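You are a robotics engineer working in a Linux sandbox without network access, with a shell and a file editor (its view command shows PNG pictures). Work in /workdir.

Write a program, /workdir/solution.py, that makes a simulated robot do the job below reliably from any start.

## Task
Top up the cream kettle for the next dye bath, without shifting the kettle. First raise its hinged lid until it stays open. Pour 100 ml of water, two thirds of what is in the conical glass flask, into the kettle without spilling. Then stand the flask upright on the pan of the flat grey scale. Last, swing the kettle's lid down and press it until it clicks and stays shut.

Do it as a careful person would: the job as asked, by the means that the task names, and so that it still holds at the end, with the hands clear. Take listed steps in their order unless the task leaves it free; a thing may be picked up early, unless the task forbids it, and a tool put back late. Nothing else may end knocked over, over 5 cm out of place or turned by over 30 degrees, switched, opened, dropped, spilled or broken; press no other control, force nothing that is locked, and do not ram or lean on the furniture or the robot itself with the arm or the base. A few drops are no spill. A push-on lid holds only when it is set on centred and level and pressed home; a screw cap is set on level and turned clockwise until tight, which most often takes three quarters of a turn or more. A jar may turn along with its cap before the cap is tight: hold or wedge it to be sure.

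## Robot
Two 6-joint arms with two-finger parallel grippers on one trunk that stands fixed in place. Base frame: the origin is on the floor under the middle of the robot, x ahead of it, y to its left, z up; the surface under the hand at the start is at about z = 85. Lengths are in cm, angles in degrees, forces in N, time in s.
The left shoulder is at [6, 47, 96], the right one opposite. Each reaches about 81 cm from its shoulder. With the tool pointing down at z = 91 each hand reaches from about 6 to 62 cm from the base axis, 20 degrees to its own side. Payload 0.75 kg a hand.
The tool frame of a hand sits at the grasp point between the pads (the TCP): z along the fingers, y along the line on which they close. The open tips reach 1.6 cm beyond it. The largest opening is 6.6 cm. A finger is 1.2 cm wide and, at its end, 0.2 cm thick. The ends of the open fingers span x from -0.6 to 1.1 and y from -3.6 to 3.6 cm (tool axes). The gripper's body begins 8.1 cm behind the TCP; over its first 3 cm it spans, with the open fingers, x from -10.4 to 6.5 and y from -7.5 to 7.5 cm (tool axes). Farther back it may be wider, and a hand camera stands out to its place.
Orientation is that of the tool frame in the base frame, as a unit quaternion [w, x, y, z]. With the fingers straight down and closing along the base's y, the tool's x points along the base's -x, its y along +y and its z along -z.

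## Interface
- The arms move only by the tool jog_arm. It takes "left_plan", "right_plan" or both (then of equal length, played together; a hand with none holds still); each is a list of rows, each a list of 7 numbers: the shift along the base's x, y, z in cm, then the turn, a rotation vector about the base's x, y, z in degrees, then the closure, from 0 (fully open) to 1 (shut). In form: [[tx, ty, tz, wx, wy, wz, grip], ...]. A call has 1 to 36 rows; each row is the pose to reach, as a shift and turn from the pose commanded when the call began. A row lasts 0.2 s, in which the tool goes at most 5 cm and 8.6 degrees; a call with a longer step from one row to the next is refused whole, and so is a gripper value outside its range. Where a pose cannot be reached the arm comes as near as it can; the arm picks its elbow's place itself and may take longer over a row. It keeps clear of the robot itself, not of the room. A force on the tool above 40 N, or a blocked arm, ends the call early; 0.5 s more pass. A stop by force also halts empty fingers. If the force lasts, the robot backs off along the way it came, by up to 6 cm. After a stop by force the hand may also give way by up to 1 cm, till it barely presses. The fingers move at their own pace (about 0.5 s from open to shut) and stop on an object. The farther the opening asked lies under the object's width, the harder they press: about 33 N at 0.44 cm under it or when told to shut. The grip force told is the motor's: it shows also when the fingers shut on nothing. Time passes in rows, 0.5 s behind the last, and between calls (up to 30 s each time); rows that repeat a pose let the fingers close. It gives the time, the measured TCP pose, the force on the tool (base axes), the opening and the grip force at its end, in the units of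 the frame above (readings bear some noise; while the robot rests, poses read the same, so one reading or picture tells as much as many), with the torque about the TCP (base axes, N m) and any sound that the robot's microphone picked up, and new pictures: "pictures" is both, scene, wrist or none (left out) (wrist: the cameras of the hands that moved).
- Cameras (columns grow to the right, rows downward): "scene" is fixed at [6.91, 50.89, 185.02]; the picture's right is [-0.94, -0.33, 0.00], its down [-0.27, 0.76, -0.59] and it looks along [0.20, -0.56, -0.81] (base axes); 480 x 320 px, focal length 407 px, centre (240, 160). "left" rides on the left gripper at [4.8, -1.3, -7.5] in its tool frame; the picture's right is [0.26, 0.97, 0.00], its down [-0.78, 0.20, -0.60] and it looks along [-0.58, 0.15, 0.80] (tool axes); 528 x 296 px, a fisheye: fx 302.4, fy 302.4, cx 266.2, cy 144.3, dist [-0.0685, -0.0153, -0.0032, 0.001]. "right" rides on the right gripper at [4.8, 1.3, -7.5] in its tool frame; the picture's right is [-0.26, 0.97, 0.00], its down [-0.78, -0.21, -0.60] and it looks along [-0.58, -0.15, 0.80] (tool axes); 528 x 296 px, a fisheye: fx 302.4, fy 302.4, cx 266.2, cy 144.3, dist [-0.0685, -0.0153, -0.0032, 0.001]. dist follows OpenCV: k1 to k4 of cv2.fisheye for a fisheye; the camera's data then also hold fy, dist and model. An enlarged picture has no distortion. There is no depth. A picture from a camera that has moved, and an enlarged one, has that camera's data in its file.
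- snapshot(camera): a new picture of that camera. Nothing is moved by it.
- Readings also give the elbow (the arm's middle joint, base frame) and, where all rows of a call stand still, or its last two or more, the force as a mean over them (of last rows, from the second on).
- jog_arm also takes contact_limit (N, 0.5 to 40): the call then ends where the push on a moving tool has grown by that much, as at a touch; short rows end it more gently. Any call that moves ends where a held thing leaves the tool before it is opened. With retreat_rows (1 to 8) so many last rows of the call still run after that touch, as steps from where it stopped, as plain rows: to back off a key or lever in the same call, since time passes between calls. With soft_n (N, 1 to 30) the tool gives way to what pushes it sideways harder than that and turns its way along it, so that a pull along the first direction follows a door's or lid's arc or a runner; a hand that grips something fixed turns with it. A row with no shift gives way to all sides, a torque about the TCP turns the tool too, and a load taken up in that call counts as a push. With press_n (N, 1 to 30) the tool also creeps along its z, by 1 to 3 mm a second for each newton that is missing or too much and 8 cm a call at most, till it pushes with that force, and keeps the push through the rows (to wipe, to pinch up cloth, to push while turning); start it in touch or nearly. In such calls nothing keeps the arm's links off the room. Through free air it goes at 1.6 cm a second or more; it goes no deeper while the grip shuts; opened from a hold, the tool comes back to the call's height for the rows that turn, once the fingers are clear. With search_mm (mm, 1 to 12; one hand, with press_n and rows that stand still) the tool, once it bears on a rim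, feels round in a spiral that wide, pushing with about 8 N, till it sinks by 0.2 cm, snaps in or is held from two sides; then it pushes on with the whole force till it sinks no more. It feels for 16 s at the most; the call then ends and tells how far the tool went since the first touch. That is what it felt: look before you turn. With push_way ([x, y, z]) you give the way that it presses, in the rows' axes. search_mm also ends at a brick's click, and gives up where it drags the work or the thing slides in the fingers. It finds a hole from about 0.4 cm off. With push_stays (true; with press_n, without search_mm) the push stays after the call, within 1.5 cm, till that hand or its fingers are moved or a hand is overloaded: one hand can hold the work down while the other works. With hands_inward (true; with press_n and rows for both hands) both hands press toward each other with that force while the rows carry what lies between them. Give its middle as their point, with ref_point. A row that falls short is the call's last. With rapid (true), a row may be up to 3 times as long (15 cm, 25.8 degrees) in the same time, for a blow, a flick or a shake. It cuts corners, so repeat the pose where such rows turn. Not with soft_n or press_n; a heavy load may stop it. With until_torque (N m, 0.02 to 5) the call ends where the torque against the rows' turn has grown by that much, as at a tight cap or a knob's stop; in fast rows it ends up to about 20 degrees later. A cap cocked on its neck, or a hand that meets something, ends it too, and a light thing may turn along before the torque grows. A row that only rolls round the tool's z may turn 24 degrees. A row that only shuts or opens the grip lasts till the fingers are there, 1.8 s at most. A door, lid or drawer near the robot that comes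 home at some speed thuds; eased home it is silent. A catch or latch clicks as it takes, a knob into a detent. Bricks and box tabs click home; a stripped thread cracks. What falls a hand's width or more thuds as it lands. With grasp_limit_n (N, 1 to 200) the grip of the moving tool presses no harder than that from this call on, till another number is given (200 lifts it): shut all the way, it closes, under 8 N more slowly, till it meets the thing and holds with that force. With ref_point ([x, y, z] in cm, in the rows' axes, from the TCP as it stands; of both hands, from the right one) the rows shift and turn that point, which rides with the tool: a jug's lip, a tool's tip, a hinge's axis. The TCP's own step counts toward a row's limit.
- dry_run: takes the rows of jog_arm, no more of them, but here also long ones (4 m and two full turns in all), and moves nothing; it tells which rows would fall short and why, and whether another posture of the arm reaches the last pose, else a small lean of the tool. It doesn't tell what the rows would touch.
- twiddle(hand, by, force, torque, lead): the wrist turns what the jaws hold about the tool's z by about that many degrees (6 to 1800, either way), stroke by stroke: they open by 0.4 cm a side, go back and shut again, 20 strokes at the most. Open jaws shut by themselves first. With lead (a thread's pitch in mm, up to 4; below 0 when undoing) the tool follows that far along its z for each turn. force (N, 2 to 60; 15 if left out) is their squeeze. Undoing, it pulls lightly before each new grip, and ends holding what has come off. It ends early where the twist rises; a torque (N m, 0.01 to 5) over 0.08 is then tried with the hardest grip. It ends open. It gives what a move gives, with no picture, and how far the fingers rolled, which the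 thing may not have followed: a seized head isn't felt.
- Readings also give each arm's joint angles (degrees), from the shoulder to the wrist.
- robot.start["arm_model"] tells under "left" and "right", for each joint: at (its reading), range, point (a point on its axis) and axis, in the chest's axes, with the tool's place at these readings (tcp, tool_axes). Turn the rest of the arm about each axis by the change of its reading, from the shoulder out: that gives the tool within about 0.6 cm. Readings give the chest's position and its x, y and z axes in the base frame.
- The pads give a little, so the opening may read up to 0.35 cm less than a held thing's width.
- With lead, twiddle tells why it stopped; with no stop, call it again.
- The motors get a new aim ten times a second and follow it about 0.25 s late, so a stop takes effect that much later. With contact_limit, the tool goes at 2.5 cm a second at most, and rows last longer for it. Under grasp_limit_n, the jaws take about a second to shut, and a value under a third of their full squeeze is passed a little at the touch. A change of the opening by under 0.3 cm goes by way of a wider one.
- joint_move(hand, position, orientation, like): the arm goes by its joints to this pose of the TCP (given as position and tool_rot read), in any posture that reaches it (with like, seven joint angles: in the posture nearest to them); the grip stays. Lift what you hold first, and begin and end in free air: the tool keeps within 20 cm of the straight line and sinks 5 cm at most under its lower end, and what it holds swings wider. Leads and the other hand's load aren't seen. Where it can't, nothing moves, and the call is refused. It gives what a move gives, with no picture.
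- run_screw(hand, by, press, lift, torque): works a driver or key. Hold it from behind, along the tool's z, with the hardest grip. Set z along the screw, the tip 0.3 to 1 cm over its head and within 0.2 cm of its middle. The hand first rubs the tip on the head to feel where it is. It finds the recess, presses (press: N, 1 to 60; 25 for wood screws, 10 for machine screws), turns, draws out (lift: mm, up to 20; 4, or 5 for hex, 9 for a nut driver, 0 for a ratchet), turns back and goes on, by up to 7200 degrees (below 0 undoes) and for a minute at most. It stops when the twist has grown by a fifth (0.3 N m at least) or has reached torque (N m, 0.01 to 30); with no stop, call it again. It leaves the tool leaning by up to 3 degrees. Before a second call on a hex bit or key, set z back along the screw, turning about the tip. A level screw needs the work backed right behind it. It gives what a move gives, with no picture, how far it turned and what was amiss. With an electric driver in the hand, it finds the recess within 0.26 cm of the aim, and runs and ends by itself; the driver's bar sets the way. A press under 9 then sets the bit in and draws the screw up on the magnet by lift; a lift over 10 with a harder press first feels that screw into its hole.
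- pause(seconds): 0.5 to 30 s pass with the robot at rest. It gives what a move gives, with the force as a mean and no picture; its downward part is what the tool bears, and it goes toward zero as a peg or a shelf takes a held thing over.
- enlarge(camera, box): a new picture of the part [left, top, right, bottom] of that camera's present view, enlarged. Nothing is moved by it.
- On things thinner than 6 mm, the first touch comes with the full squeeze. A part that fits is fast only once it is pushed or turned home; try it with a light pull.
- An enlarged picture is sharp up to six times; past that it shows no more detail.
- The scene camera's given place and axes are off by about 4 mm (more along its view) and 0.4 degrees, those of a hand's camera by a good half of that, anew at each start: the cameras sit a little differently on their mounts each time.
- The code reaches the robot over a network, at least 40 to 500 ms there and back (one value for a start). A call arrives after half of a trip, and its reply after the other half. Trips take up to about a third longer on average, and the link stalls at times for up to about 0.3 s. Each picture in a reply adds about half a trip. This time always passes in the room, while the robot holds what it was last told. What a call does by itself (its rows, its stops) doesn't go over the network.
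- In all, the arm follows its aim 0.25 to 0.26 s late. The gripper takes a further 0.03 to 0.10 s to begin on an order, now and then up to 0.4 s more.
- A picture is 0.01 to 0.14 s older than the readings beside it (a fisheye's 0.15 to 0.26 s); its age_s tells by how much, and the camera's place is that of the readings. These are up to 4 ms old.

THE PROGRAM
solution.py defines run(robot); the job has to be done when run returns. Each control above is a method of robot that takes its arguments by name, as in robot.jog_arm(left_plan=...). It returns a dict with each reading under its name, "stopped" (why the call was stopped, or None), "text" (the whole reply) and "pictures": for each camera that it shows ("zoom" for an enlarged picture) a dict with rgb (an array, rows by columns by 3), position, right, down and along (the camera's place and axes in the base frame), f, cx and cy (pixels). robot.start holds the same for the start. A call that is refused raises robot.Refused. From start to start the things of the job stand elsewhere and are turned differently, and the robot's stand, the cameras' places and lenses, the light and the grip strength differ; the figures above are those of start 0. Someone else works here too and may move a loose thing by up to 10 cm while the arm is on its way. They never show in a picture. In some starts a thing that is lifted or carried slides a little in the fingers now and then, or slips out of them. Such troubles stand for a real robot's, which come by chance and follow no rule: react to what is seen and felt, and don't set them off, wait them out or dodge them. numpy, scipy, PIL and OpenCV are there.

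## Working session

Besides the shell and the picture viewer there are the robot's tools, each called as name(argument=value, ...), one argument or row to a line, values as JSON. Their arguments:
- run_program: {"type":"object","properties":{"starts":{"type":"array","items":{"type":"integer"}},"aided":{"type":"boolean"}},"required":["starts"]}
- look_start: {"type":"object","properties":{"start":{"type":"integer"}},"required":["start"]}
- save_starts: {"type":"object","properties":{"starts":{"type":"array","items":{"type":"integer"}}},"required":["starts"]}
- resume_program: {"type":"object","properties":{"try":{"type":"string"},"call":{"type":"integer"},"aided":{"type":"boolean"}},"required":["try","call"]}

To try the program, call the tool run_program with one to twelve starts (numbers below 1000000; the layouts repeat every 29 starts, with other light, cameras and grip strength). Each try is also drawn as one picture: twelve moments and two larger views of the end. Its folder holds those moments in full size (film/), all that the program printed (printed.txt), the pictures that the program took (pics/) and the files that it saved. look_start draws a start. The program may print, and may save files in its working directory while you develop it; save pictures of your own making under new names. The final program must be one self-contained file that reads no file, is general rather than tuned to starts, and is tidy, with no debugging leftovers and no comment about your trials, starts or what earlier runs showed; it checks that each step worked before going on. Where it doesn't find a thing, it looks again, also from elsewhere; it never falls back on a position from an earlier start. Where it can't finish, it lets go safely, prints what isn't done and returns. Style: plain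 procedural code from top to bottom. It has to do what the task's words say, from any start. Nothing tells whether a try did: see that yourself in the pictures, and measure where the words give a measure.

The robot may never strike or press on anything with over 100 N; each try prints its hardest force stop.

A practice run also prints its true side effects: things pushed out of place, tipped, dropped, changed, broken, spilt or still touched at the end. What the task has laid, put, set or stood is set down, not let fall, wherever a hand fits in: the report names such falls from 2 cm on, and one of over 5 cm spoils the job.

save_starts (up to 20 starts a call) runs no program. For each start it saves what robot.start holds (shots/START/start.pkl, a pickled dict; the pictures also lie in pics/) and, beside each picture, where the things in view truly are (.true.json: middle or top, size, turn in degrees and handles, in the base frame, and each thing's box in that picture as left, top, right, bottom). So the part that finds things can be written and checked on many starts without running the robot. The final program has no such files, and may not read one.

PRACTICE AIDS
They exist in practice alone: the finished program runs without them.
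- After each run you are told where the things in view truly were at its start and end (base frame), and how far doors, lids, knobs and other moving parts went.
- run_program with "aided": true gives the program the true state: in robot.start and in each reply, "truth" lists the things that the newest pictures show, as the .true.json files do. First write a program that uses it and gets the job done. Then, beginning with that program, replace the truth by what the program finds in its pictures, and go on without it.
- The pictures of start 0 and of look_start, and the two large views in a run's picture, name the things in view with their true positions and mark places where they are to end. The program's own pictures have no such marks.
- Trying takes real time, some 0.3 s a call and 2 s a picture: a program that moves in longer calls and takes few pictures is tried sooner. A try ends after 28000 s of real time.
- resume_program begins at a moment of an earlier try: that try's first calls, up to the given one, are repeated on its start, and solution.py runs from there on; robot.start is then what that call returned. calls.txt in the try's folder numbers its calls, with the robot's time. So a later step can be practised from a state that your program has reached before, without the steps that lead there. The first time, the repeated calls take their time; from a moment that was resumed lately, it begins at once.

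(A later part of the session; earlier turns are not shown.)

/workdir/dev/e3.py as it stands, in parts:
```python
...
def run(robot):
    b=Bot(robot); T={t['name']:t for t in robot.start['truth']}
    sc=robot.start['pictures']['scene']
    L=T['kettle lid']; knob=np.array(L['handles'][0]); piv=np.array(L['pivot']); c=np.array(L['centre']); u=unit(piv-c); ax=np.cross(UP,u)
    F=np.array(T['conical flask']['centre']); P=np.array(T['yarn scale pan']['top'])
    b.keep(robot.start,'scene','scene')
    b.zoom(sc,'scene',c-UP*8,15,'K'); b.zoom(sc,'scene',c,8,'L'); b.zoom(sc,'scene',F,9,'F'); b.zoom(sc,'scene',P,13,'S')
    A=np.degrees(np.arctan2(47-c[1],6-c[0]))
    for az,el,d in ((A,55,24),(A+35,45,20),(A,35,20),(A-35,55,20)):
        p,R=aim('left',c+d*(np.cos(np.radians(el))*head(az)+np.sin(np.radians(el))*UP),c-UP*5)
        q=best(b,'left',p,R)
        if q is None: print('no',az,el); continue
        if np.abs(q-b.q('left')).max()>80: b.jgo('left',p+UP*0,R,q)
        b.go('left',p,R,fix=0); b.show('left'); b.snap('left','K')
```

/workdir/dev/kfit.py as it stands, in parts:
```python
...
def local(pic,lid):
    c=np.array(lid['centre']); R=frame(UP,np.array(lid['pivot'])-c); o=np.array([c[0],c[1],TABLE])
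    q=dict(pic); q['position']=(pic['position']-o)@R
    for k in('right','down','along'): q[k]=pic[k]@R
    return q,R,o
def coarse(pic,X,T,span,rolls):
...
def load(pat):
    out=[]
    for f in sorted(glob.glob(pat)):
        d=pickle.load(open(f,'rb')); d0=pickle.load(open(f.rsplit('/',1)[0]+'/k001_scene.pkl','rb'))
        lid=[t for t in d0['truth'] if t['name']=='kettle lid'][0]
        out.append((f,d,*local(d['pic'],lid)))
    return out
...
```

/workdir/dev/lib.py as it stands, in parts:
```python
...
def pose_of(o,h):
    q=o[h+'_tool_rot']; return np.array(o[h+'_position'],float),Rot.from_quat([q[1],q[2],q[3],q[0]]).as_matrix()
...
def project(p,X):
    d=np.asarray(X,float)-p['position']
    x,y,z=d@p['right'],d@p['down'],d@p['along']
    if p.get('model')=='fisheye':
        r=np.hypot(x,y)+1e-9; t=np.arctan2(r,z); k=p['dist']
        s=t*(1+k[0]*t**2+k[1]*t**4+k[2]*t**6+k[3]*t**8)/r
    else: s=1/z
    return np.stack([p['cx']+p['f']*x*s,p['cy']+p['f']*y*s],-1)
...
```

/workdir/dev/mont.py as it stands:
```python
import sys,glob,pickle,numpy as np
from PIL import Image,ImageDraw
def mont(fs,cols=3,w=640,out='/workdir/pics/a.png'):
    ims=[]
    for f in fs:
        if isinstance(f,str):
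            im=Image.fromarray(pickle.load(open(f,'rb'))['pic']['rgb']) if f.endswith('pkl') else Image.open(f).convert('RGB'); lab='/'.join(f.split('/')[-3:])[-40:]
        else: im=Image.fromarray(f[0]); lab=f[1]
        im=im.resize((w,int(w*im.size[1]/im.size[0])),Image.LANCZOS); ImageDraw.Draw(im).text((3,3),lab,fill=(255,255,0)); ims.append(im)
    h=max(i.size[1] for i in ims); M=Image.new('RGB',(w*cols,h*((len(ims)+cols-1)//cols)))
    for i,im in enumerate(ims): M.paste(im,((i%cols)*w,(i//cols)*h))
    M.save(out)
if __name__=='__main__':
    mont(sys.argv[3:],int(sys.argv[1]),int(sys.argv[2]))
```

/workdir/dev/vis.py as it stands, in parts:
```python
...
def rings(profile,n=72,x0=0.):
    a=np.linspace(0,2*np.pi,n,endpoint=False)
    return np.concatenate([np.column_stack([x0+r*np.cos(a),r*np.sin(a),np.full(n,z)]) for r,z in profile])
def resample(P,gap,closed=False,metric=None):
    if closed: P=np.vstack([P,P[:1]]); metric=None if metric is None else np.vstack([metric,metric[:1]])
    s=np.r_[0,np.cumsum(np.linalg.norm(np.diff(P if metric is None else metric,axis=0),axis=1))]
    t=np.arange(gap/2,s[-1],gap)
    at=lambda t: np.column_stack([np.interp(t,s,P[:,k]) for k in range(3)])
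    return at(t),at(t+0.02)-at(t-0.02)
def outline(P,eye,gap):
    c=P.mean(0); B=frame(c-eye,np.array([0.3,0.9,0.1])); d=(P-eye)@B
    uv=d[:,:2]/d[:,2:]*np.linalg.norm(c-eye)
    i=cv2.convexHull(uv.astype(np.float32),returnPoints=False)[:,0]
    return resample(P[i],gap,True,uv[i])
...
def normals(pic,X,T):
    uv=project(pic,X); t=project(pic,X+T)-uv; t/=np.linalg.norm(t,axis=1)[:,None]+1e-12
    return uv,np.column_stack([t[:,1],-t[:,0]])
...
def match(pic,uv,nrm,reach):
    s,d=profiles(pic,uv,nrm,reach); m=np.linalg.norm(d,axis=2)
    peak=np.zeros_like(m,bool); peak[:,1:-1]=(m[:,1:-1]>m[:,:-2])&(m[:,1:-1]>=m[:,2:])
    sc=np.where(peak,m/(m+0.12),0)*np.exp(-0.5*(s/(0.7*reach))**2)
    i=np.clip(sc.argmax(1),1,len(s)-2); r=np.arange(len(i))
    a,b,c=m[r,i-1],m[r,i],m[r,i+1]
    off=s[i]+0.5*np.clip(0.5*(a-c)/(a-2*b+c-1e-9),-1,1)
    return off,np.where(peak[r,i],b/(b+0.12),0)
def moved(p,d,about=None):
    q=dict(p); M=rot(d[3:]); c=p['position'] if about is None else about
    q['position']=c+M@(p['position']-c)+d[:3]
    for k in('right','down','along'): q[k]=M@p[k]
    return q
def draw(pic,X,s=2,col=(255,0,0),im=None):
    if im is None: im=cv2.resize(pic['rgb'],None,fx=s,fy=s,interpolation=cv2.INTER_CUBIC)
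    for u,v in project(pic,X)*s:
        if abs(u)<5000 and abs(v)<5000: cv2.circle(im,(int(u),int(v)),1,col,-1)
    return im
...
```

```bash
cd /workdir/dev; cat > ffit.py <<'E'
from kfit import *
from scipy.spatial import cKDTree
F=dict(rb=4.2,zb=0.4,rn=1.7,zn=11.,rr=1.95,zr=14.35,wb=4.05,wz=0.3,wl=4.0,wr=3.3)
def fedges(F,eye):
    g=type('F',(),F); out=[]
    out.append(resample(rings([(g.wr,g.wl)]),0.3,True))
    X,T=outline(rings([(g.wb,g.wz),(g.wr,g.wl)]),eye,0.3); m=X[:,2]<g.wl-0.3; out.append((X[m],T[m]))
    X,T=outline(rings([(g.rb,g.zb),(g.rn,g.zn)]),eye,0.3); m=(X[:,2]>g.wl+0.5)&(X[:,2]<g.zn-0.3); out.append((X[m],T[m]))
    X,T=outline(rings([(g.rn,g.zn),(g.rn,14)]),eye,0.3); m=(X[:,2]>g.zn+0.2)&(X[:,2]<13.5); out.append((X[m],T[m]))
    out.append(outline(rings([(g.rr-.1,g.zr-.15),(g.rr,g.zr),(g.rr-.1,g.zr+.15)]),eye,0.25))
    return np.concatenate([o[0] for o in out]),np.concatenate([o[1] for o in out]),np.concatenate([np.full(len(o[0]),i) for i,o in enumerate(out)])
S=dict(a=10.5,b=7.5,r=1.5,z=1.8,d0=-9.7,d1=-7.2,dw=2.6,bx=-8.6,by=-5.5,br=0.75)
def sedges(S,eye):
    g=type('S',(),S); out=[]; t=np.radians(np.arange(0,91,10))
    P=np.concatenate([np.column_stack([sx*(g.a-g.r)+g.r*np.cos(t+k*np.pi/2),sy*(g.b-g.r)+g.r*np.sin(t+k*np.pi/2),np.full(10,g.z)]) for k,(sx,sy) in enumerate([(1,1),(-1,1),(-1,-1),(1,-1)])])
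    out.append(resample(P,0.6,True))
    out.append(resample(np.array([[g.d0,-g.dw,g.z],[g.d1,-g.dw,g.z],[g.d1,g.dw,g.z],[g.d0,g.dw,g.z]]),0.4,True))
    out.append(resample(rings([(g.br,g.z+0.15)])+[g.bx,g.by,0],0.4,True))
    return np.concatenate([o[0] for o in out]),np.concatenate([o[1] for o in out]),np.concatenate([np.full(len(o[0]),i) for i,o in enumerate(out)])
def go(P,fe,pat,name,key,off,fix):
    st=[]
    for f in sorted(glob.glob(pat)):
        if name=='conical flask' and 'start2/' in f: continue
        d=pickle.load(open(f,'rb')); t=[t for t in d['truth'] if t['name']==name][0]; pic=dict(d['pic']); pic['position']=pic['position']-[t[key][0]+off,t[key][1],85]
        X,T,_=fe(P,pic['position']); st.append(coarse(pic,X,T,45,[0]))
    keys=list(P)
    for reach in [10,10,8,6,5,4,3,3,2.5,2.5]:
        A=np.eye(len(keys))*3; b=np.zeros(len(keys)); sig=np.array([.1,.1,.1,.4,.4,.2])
        for i,p in enumerate(st):
            X,T,lab=fe(P,p['position']); uv,n=normals(p,X,T); off_,w=match(p,uv,n,reach); tg=uv+n*off_[:,None]
            p=st[i]=moved(p,least_squares(lambda e: np.r_[w*((project(moved(p,e),X)-tg)*n).sum(1),e/sig*3],np.zeros(6),loss='cauchy',f_scale=reach/4).x)
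            def res(P):
                X2,T2,l2=fe(P,p['position']); u2,n2=normals(p,X2,T2); j=cKDTree(np.c_[u2,l2*1000]).query(np.c_[tg,lab*1000])[1]
                return ((u2[j]-tg)*n2[j]).sum(1)*np.sign((n2[j]*n).sum(1))
            r=res(P); W=w/np.sqrt(1+(r/(reach/4))**2)
            J=np.column_stack([np.clip((res({**P,k:P[k]+0.04})-r)/0.04,-60,60) for k in keys])*W[:,None]
            Jp=np.column_stack([((project(moved(p,e*1e-3),X)-project(p,X))*n).sum(1)/1e-3 for e in np.eye(6)])*W[:,None]
            H=np.linalg.inv(Jp.T@Jp+np.diag(9/sig**2)); A+=J.T@J-J.T@Jp@H@Jp.T@J; b+=J.T@(W*r)
        for k in fix: A[keys.index(k),keys.index(k)]+=1e7
        for k,v in zip(keys,-np.linalg.solve(A,b)): P[k]+=float(np.clip(v*1.3,-0.3,0.3))
    print({k:round(v,2) for k,v in P.items()})
    return [(draw(p,fe(P,p['position'])[0],3),'') for p in st]
a=go(F,fedges,'/workdir/runs/007*/k004*.pkl','conical flask','centre',0,['zr','zb'])
b=go(S,sedges,'/workdir/runs/007*/k005*.pkl','yarn scale pan','top',-1.8,['z'])
mont([(a[1][0][:,300:1140],''),(a[4][0][:,300:1140],''),(b[1][0][:,240:1200],'')],3,660)
d=pickle.load(open('/workdir/shots/0/start.pkl','rb'))
for h,pts in (('left',[(178,63,-3.3),(178,90,-3.3),(97,296,-3.3),(363,108,3.3),(355,125,3.3),(377,296,3.3)]),):
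    pic=d['pictures'][h]; p,R=pose_of(d,h)
    for u,v,y in pts: print(least_squares(lambda x: project(pic,p+R@[x[0],y,x[1]])-[u,v],[0,0]).x.round(2),end=' ')
E
python3 ffit.py
```

```text
{'rb': 4.19, 'zb': 0.4, 'rn': 1.7, 'zn': 10.75, 'rr': 1.87, 'zr': 14.35, 'wb': 4.16, 'wz': 0.27, 'wl': 3.79, 'wr': 3.19}
{'a': 10.66, 'b': 7.62, 'r': 2.13, 'z': 1.8, 'd0': -9.61, 'd1': -7.27, 'dw': 2.19, 'bx': -8.62, 'by': -5.34, 'br': 0.73}
[0.5 2.1] [-0.95  2.8 ] [-1.3  -5.61] [0.81 1.36] [0.08 1.35] [-1.28 -4.61] 
```

View /workdir/pics/a.png

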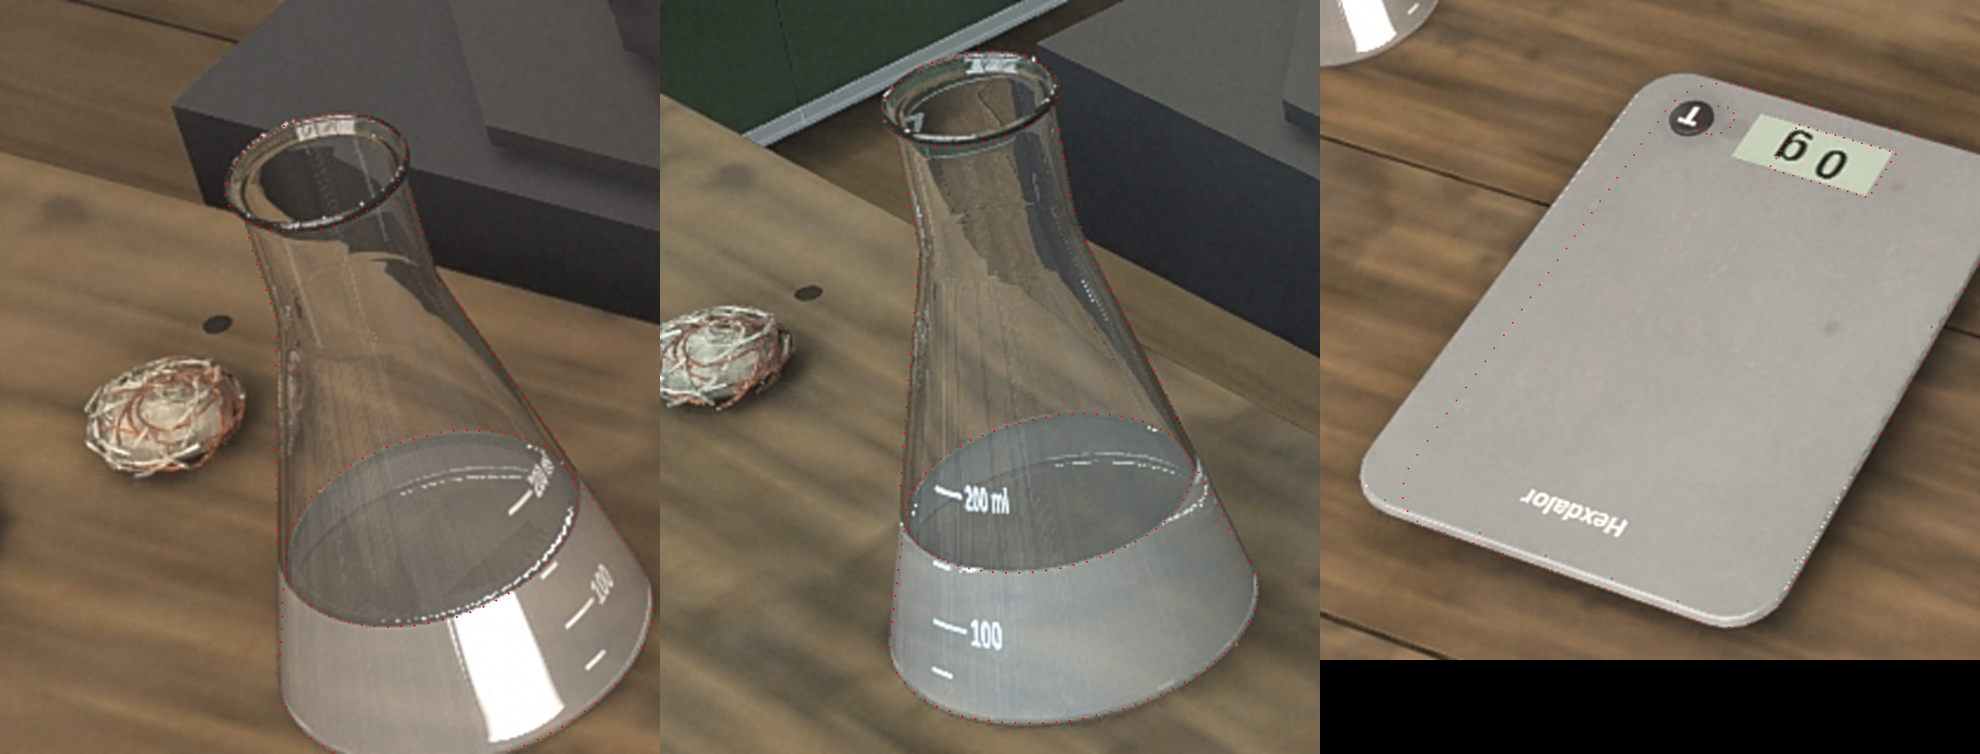

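```bash
cd /workdir; ls; ls dev runs; cat dev/lib.py
```

```text
dev
pics
runs
shots
solution.py
start0
tab.py
dev:
K.pkl
boxes.py
e1.py
e2.py
e3.py
e4.py
e5.py
ffit.py
kcal.py
kfit.py
kshape.py
lib.py
mont.py
plan.py
vis.py

runs:
002_start1
004_start3
004_start9
005_start3
006_start3
007_start0
007_start13
007_start15
007_start16
007_start2
007_start9
008_start13
008_start2
008_start3
009_start21
009_start27
010_start21
010_start27
import numpy as np, cv2, pickle
from scipy.spatial.transform import Rotation as Rot
UP=np.array([0,0,1.])
def rot(v): return Rot.from_rotvec(np.radians(v)).as_matrix()
def rotvec(R): return np.degrees(Rot.from_matrix(R).as_rotvec())
def unit(v): return np.asarray(v,float)/np.linalg.norm(v)
def head(a): return np.array([np.cos(np.radians(a)),np.sin(np.radians(a)),0.])
def frame(z,x):
    z=unit(z); x=unit(x-z*(np.dot(x,z))); return np.column_stack([x,np.cross(z,x),z])
def pose_of(o,h):
    q=o[h+'_tool_rot']; return np.array(o[h+'_position'],float),Rot.from_quat([q[1],q[2],q[3],q[0]]).as_matrix()
SH={'left':np.array([6,47,96.]),'right':np.array([6,-47,96.])}
L1,L2,L3=30.59,30.0,19.97
def Ry(a): return rot([0,a,0])
def Rz(a): return rot([0,0,a])
def Rx(a): return rot([a,0,0])
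# own angles: waist, upper arm pitch (0 = upright), bend, forearm roll, wrist pitch, wrist roll
T0=np.array([[0,0,1.],[0,1,0],[-1,0,0]])
def fk(h,q):
    R=Rz(q[0])@Ry(q[1]-90); e=SH[h]+R[:,0]*L1
    R=R@Ry(q[2]); w=e+R[:,0]*L2
    R=R@Rx(q[3])@Ry(q[4])@Rx(q[5])
    return w+R[:,0]*L3,R@T0,e,w
def ik(h,p,R):
    w=p-R[:,2]*L3-SH[h]; d=np.linalg.norm(w)
    if d>L1+L2-0.3 or d<8: return []
    a=np.degrees(np.arctan2(w[1],w[0])); el=np.degrees(np.arcsin(w[2]/d))
    bend=180-np.degrees(np.arccos((L1*L1+L2*L2-d*d)/(2*L1*L2)))
    up=90-el-np.degrees(np.arccos((L1*L1+d*d-L2*L2)/(2*L1*d)))
    M=(Rz(a)@Ry(up-90+bend)).T@R@T0.T
    out=[]
    for s in (1,-1):
        q4=s*np.degrees(np.arccos(np.clip(M[0,0],-1,1)))
        q3=np.degrees(np.arctan2(s*M[1,0],-s*M[2,0])); q5=np.degrees(np.arctan2(s*M[0,1],s*M[0,2]))
        out.append(np.array([a,up,bend,q3,q4,q5]))
    return out
def to_read(h,q):
    s=-1 if h=='left' else 1
    return [s*q[0],q[1]-11.3,0,q[2]+11.2,s*q[3],q[4],s*q[5]]
def from_read(h,j):
    s=-1 if h=='left' else 1
    return np.array([s*j[0],j[1]+11.3,j[3]-11.2,s*j[4],j[5],s*j[6]])
LO=np.array([-175,-92.7,5,-175,-105,-175]);HI=np.array([175,81.3,166.8,175,126,175])
def margin(q): return min((q-LO).min(),(HI-q).min())
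def project(p,X):
    d=np.asarray(X,float)-p['position']
    x,y,z=d@p['right'],d@p['down'],d@p['along']
    if p.get('model')=='fisheye':
        r=np.hypot(x,y)+1e-9; t=np.arctan2(r,z); k=p['dist']
        s=t*(1+k[0]*t**2+k[1]*t**4+k[2]*t**6+k[3]*t**8)/r
    else: s=1/z
    return np.stack([p['cx']+p['f']*x*s,p['cy']+p['f']*y*s],-1)
class Bot:
    def __init__(s,robot):
        s.r=robot; s.o=robot.start; s.grip={'left':0.,'right':0.}; s.n=0
        for h in s.grip:
            if s.o[h+'_grip_force']>3: s.grip[h]=1.
    def pose(s,h): return pose_of(s.o,h)
    def q(s,h): return from_read(h,s.o[h+'_joint angles'])
    def upd(s,o):
        s.o={**s.o,**o}; s.last=o; return o
    def show(s,h,tag=''):
        p,R=s.pose(h)
        print(f"[{s.o['t']:.1f}] {tag} {h} p{np.round(p,2)} z{np.round(R[:,2],3)} q{np.round(s.q(h))} F{s.o[h+'_contact_force']} T{s.o[h+'_torque']} w{s.o[h+'_gripper_width']} g{s.o[h+'_grip_force']} stop={s.o['stopped']}", [l for l in s.o['text'].split('\n') if not l.startswith(('left_','right_','chest','t:'))])
    def path(s,h,poses,grip=None,step=3.,turn=7.,**kw):
        p0,R0=s.pose(h); rows=[]; a,A=p0,R0
        if grip is not None: s.grip[h]=grip
        for b,B in poses:
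            w=rotvec(B@A.T); n=max(1,int(np.ceil(max(np.linalg.norm(b-a)/step,np.linalg.norm(w)/turn))))
            for i in range(1,n+1): rows.append((a+(b-a)*i/n,rot(w*i/n)@A))
            a,A=b,B
        for k in range(0,len(rows),36):
            ch=rows[k:k+36]
            o=s.upd(s.r.jog_arm(**{h+'_plan':[[*map(float,p-p0),*map(float,rotvec(R@R0.T)),s.grip[h]] for p,R in ch]},**kw))
            p0,R0=ch[-1]
            if o['stopped']: break
        return o
    def go(s,h,p,R,fix=1,**kw):
        o=s.path(h,[(np.array(p,float),R)],**kw)
        for i in range(fix):
            if o['stopped']: break
            o=s.path(h,[(np.array(p,float),R)],**kw)
        return o
    def jgo(s,h,p,R,q=None):
        Q=Rot.from_matrix(R).as_quat(); kw={}
        if q is not None: kw['like']=[float(v) for v in to_read(h,q)]
        return s.upd(s.r.joint_move(hand=h,position=[float(v) for v in p],orientation=[float(Q[3]),*map(float,Q[:3])],**kw))
    def setgrip(s,h,g,**kw):
        s.grip[h]=g
        return s.upd(s.r.jog_arm(**{h+'_plan':[[0,0,0,0,0,0,g]]},**kw))
    def keep(s,o,key,tag):
        p=o['pictures'][key]; s.n+=1
        if 'truth' in o: s.truth={t['name']:t for t in o['truth']}
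        pickle.dump(dict(pic=p,truth=o.get('truth'),o={k:v for k,v in s.o.items() if k not in('pictures','truth')}),open(f'k{s.n:03d}_{tag}.pkl','wb'))
        return p
    def snap(s,c,tag=''): return s.keep(s.r.snapshot(camera=c),c,c+tag)
    def zoom(s,pic,c,X,w,tag=''):
        u,v=project(pic,X); H,W=pic['rgb'].shape[:2]
        r=w*pic['f']/np.linalg.norm(np.array(X)-pic['position']); r=min(r,H/2-1); rx=min(r*W/H,W/2-1)
        u=np.clip(u,rx,W-rx); v=np.clip(v,r,H-r)
        return s.keep(s.r.enlarge(camera=c,box=[int(u-rx),int(v-r),int(u+rx),int(v+r)]),'zoom',c+'z'+tag)
```

```bash
cd /workdir; cat dev/vis.py; cat dev/kfit.py
```

```text
import sys; sys.path.insert(0,'/workdir/dev')
from lib import *
from scipy.ndimage import map_coordinates, gaussian_filter
from scipy.optimize import least_squares
TABLE=85.
def rings(profile,n=72,x0=0.):
    a=np.linspace(0,2*np.pi,n,endpoint=False)
    return np.concatenate([np.column_stack([x0+r*np.cos(a),r*np.sin(a),np.full(n,z)]) for r,z in profile])
def resample(P,gap,closed=False,metric=None):
    if closed: P=np.vstack([P,P[:1]]); metric=None if metric is None else np.vstack([metric,metric[:1]])
    s=np.r_[0,np.cumsum(np.linalg.norm(np.diff(P if metric is None else metric,axis=0),axis=1))]
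    t=np.arange(gap/2,s[-1],gap)
    at=lambda t: np.column_stack([np.interp(t,s,P[:,k]) for k in range(3)])
    return at(t),at(t+0.02)-at(t-0.02)
def outline(P,eye,gap):
    c=P.mean(0); B=frame(c-eye,np.array([0.3,0.9,0.1])); d=(P-eye)@B
    uv=d[:,:2]/d[:,2:]*np.linalg.norm(c-eye)
    i=cv2.convexHull(uv.astype(np.float32),returnPoints=False)[:,0]
    return resample(P[i],gap,True,uv[i])
def profiles(pic,uv,nrm,reach,blur=0.7):
    """edge strength along each normal"""
    if 'lab' not in pic:
        g=pic['rgb'].astype(np.float32)
        l=np.log(g+12); y=np.log(g.mean(2)+12)
        pic['lab']=np.dstack([y,1.2*(l[...,0]-l[...,2]),1.2*(l[...,1]-(l[...,0]+l[...,2])/2)])
        pic['lab']=cv2.GaussianBlur(pic['lab'],(0,0),blur)
    s=np.arange(-reach-1,reach+1.01,0.5); tan=np.column_stack([-nrm[:,1],nrm[:,0]])
    v=0
    for k in (-2,-1,0,1,2):
        q=(uv[:,None]+nrm[:,None]*s[None,:,None]+tan[:,None]*k).astype(np.float32)
        v=v+cv2.remap(pic['lab'],q[...,0]-0.5,q[...,1]-0.5,cv2.INTER_LINEAR,borderMode=cv2.BORDER_REPLICATE)/5
    return s[2:-2],v[:,4:]-v[:,:-4]
def normals(pic,X,T):
    uv=project(pic,X); t=project(pic,X+T)-uv; t/=np.linalg.norm(t,axis=1)[:,None]+1e-12
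    return uv,np.column_stack([t[:,1],-t[:,0]])
def inview(pic,uv,m=3):
    H,W=pic['rgb'].shape[:2]; return (uv[:,0]>m)&(uv[:,0]<W-m)&(uv[:,1]>m)&(uv[:,1]<H-m)
def match(pic,uv,nrm,reach):
    s,d=profiles(pic,uv,nrm,reach); m=np.linalg.norm(d,axis=2)
    peak=np.zeros_like(m,bool); peak[:,1:-1]=(m[:,1:-1]>m[:,:-2])&(m[:,1:-1]>=m[:,2:])
    sc=np.where(peak,m/(m+0.12),0)*np.exp(-0.5*(s/(0.7*reach))**2)
    i=np.clip(sc.argmax(1),1,len(s)-2); r=np.arange(len(i))
    a,b,c=m[r,i-1],m[r,i],m[r,i+1]
    off=s[i]+0.5*np.clip(0.5*(a-c)/(a-2*b+c-1e-9),-1,1)
    return off,np.where(peak[r,i],b/(b+0.12),0)
def moved(p,d,about=None):
    q=dict(p); M=rot(d[3:]); c=p['position'] if about is None else about
    q['position']=c+M@(p['position']-c)+d[:3]
    for k in('right','down','along'): q[k]=M@p[k]
    return q
def draw(pic,X,s=2,col=(255,0,0),im=None):
    if im is None: im=cv2.resize(pic['rgb'],None,fx=s,fy=s,interpolation=cv2.INTER_CUBIC)
    for u,v in project(pic,X)*s:
        if abs(u)<5000 and abs(v)<5000: cv2.circle(im,(int(u),int(v)),1,col,-1)
    return im
def behind_fingers(pic,uv,o,h):
    p,R=pose_of(o,h); g=o[h+'_gripper_width']/2-0.15; hid=np.zeros(len(uv),bool)
    for s in (1,-1):
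        F=np.array([[0.9,g,1.9],[-0.9,g,1.9],[0.9,g+0.6,1.9],[-1.9,g,-6],[1.9,g,-4],[1.9,g+3.2,-3],[1.9,g+3.2,-5.5],[-1.9,g+3.2,-6]])*[1,s,1]
        H=cv2.convexHull(project(pic,p+F@R.T).astype(np.float32))
        hid|=np.array([cv2.pointPolygonTest(H,(float(u),float(v)),False)>0 for u,v in uv])
    return hid
from vis import *
import glob
from mont import mont
K=dict(rb=7.5,zb=1.3,rm=7.7,zm=2.6,r2=6.9,rt=5.6,zt=19.2,rl=5.45,zl=19.9,d1=0.55,d2=0.95,cut=3.6,rk=1.15,zk0=21.8,zk1=22.6,rs=8.1,zs=19.6,ws=22.,hx=12.6,hz1=17.6,hz2=15.5,hz3=6,hz4=4.5,hr=1.15,kx=1.5,kb=0.25,sb=5.9,hb=0.4,hw=1.8)
def parts(K):
    g=type('K',(),K)
    body=rings([(g.rb,g.zb),(g.rm,g.zm),(g.r2,10),(g.rt,g.zt)])
    lid=rings([(g.rl,g.zl-0.2),(g.rl,g.zl),(g.rl*0.85,g.zl+g.d1*0.7),(g.rl*0.6,g.zl+(g.d1+g.d2)/2),(g.rl*0.3,g.zl+g.d2)]); lid[:,0]=np.maximum(lid[:,0],-g.cut)
    knob=rings([(g.rk-g.kb,g.zk0),(g.rk,g.zk0+g.kb),(g.rk,g.zk1-g.kb),(g.rk-g.kb,g.zk1)],36,-g.kx)
    a=np.linspace(-55,55,45); r=g.rt+(g.rs-g.rt)*np.exp(-(a/g.ws)**2)
    spout=np.column_stack([-r*np.cos(np.radians(a)),r*np.sin(np.radians(a)),np.full(45,g.zs)])
    hp=np.array([[6.2,0,g.hz1],[g.hx-2.2,0,g.hz1-0.3],[g.hx-0.5,0,g.hz2+0.8],[g.hx,0,g.hz2-1],[g.hx,0,g.hz3],[g.hx-1.5,0,g.hz4],[8,0,g.hz4]])
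    return g,body,lid,knob,spout,hp
def edges(K,eye):
    g,body,lid,knob,spout,hp=parts(K); out=[]
    X,T=outline(body,eye,0.6); m=(X[:,2]<g.zt-0.3)&~((X[:,0]<-4.2)&(X[:,2]>12)); out.append((X[m],T[m]))
    X,T=resample(rings([(g.rt,g.zt)]),0.4,True); m=((eye-X)[:,:2]*X[:,:2]).sum(1)>0; m&=(X[:,0]>-4.2)&(X[:,0]<5.4); out.append((X[m],T[m]))
    X,T=outline(lid,eye,0.4); m=(((eye-X)[:,:2]*X[:,:2]).sum(1)<0)|(X[:,0]<-g.cut+0.05); out.append((X[m],T[m]))
    out.append(outline(knob,eye,0.2))
    out.append(resample(spout,0.4))
    C,T=resample(hp,0.7); n=np.cross(T,C-eye); n/=np.linalg.norm(n,axis=1)[:,None]
    out.append((np.r_[C+g.hr*n,C-g.hr*n],np.r_[T,T]))
    if eye[0]>-3: out.append(outline(rings([(g.hb,-g.hw),(g.hb,g.hw)],16)[:,[0,2,1]]+[g.sb,0,19.9],eye,0.4))
    return np.concatenate([o[0] for o in out]),np.concatenate([o[1] for o in out]),np.concatenate([np.full(len(o[0]),i) for i,o in enumerate(out)])
def visible(K,X,eye):
    g,body,lid,knob,spout,hp=parts(K)
    d=eye-X; d/=np.linalg.norm(d,axis=1)[:,None]; P=X[:,None]+d[:,None]*np.arange(0.6,24,0.4)[None,:,None]
    r=np.hypot(P[...,0],P[...,1]); z=P[...,2]
    hit=(r<np.interp(z,[g.zm,g.zt,g.zl,g.zl+g.d2],[g.rm,g.rt,g.rl,1])-0.25)&(z<g.zl+g.d2-0.2)
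    hit|=(np.hypot(P[...,0]+g.kx,P[...,1])<g.rk-0.15)&(z<g.zk1-0.1)&(z>g.zk0+0.1)
    C,_=resample(hp,0.7); w=C[None]-X[:,None]; t=(w*d[:,None]).sum(2)
    return ~hit.any(1)&~((np.linalg.norm(w-t[...,None]*d[:,None],axis=2)<g.hr-0.15)&(t>0)).any(1)
def local(pic,lid):
    c=np.array(lid['centre']); R=frame(UP,np.array(lid['pivot'])-c); o=np.array([c[0],c[1],TABLE])
    q=dict(pic); q['position']=(pic['position']-o)@R
    for k in('right','down','along'): q[k]=pic[k]@R
    return q,R,o
def coarse(pic,X,T,span,rolls):
    best=(-1,)
    profiles(pic,np.zeros((1,2)),np.ones((1,2)),1)
    gx=cv2.Sobel(pic['lab'],-1,1,0)/4; gy=cv2.Sobel(pic['lab'],-1,0,1)/4; H,W=gx.shape[:2]
    E=[]
    for a in np.radians(np.arange(0,180,15)):
        m=np.linalg.norm(gx*np.cos(a)+gy*np.sin(a),axis=2); o=np.linalg.norm(-gx*np.sin(a)+gy*np.cos(a),axis=2)
        m=np.maximum(m-o,0); E.append(cv2.GaussianBlur(m/(m+0.12),(0,0),1.3))
    E=np.pad(np.array(E),((0,0),(span+1,span+1),(span+1,span+1)))
    for roll in rolls:
        p=moved(pic,np.r_[0,0,0,pic['along']*roll]); uv,n=normals(p,X,T); m=inview(p,uv,0)
        k=np.round(np.degrees(np.arctan2(n[:,1],n[:,0]))/15).astype(int)%12
        S=sum(E[kk,int(v)+1:int(v)+2*span+2,int(u)+1:int(u)+2*span+2] for (u,v),kk in zip(uv[m],k[m]))
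        j,i=np.unravel_index(S.argmax(),S.shape)
        if S.max()>best[0]: best=(S.max(),p,i-span,j-span)
    _,p,du,dv=best
    return moved(p,np.r_[0,0,0,np.degrees((-p['down']*du+p['right']*dv)/p['f'])])
def refine(K,pic,sig,reaches):
    d=np.zeros(6); c=np.array([0,0,20.])
    for reach in reaches:
        p=moved(pic,d); X,T,lab=edges(K,p['position']); uv,n=normals(p,X,T); m=visible(K,X,p['position'])&inview(p,uv); X,uv,n,lab=X[m],uv[m],n[m],lab[m]
        off,w=match(p,uv,n,reach); tgt=(uv*n).sum(1)+off
        f=lambda d: np.r_[w*((project(moved(pic,d),X)*n).sum(1)-tgt),d/sig]
        d=least_squares(f,d,loss='cauchy',f_scale=max(0.7,reach/5)).x
    return moved(pic,d),X,n,tgt,w,lab
def load(pat):
    out=[]
    for f in sorted(glob.glob(pat)):
        d=pickle.load(open(f,'rb')); d0=pickle.load(open(f.rsplit('/',1)[0]+'/k001_scene.pkl','rb'))
        lid=[t for t in d0['truth'] if t['name']=='kettle lid'][0]
        out.append((f,d,*local(d['pic'],lid)))
    return out
if __name__=='__main__':
    ims=[]
    for f,d,pic,R,o in load('/workdir/runs/007_start*/k002*.pkl')+load('/workdir/runs/007_start*/k003*.pkl'):
        X,T,_=edges(K,pic['position']); m=visible(K,X,pic['position']); p=coarse(pic,X[m],T[m],45,[0])
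        ims.append((draw(p,X[m]),f[-25:]))
    mont([ims[i] for i in (0,1,3,5,7,11)],2,960)
```

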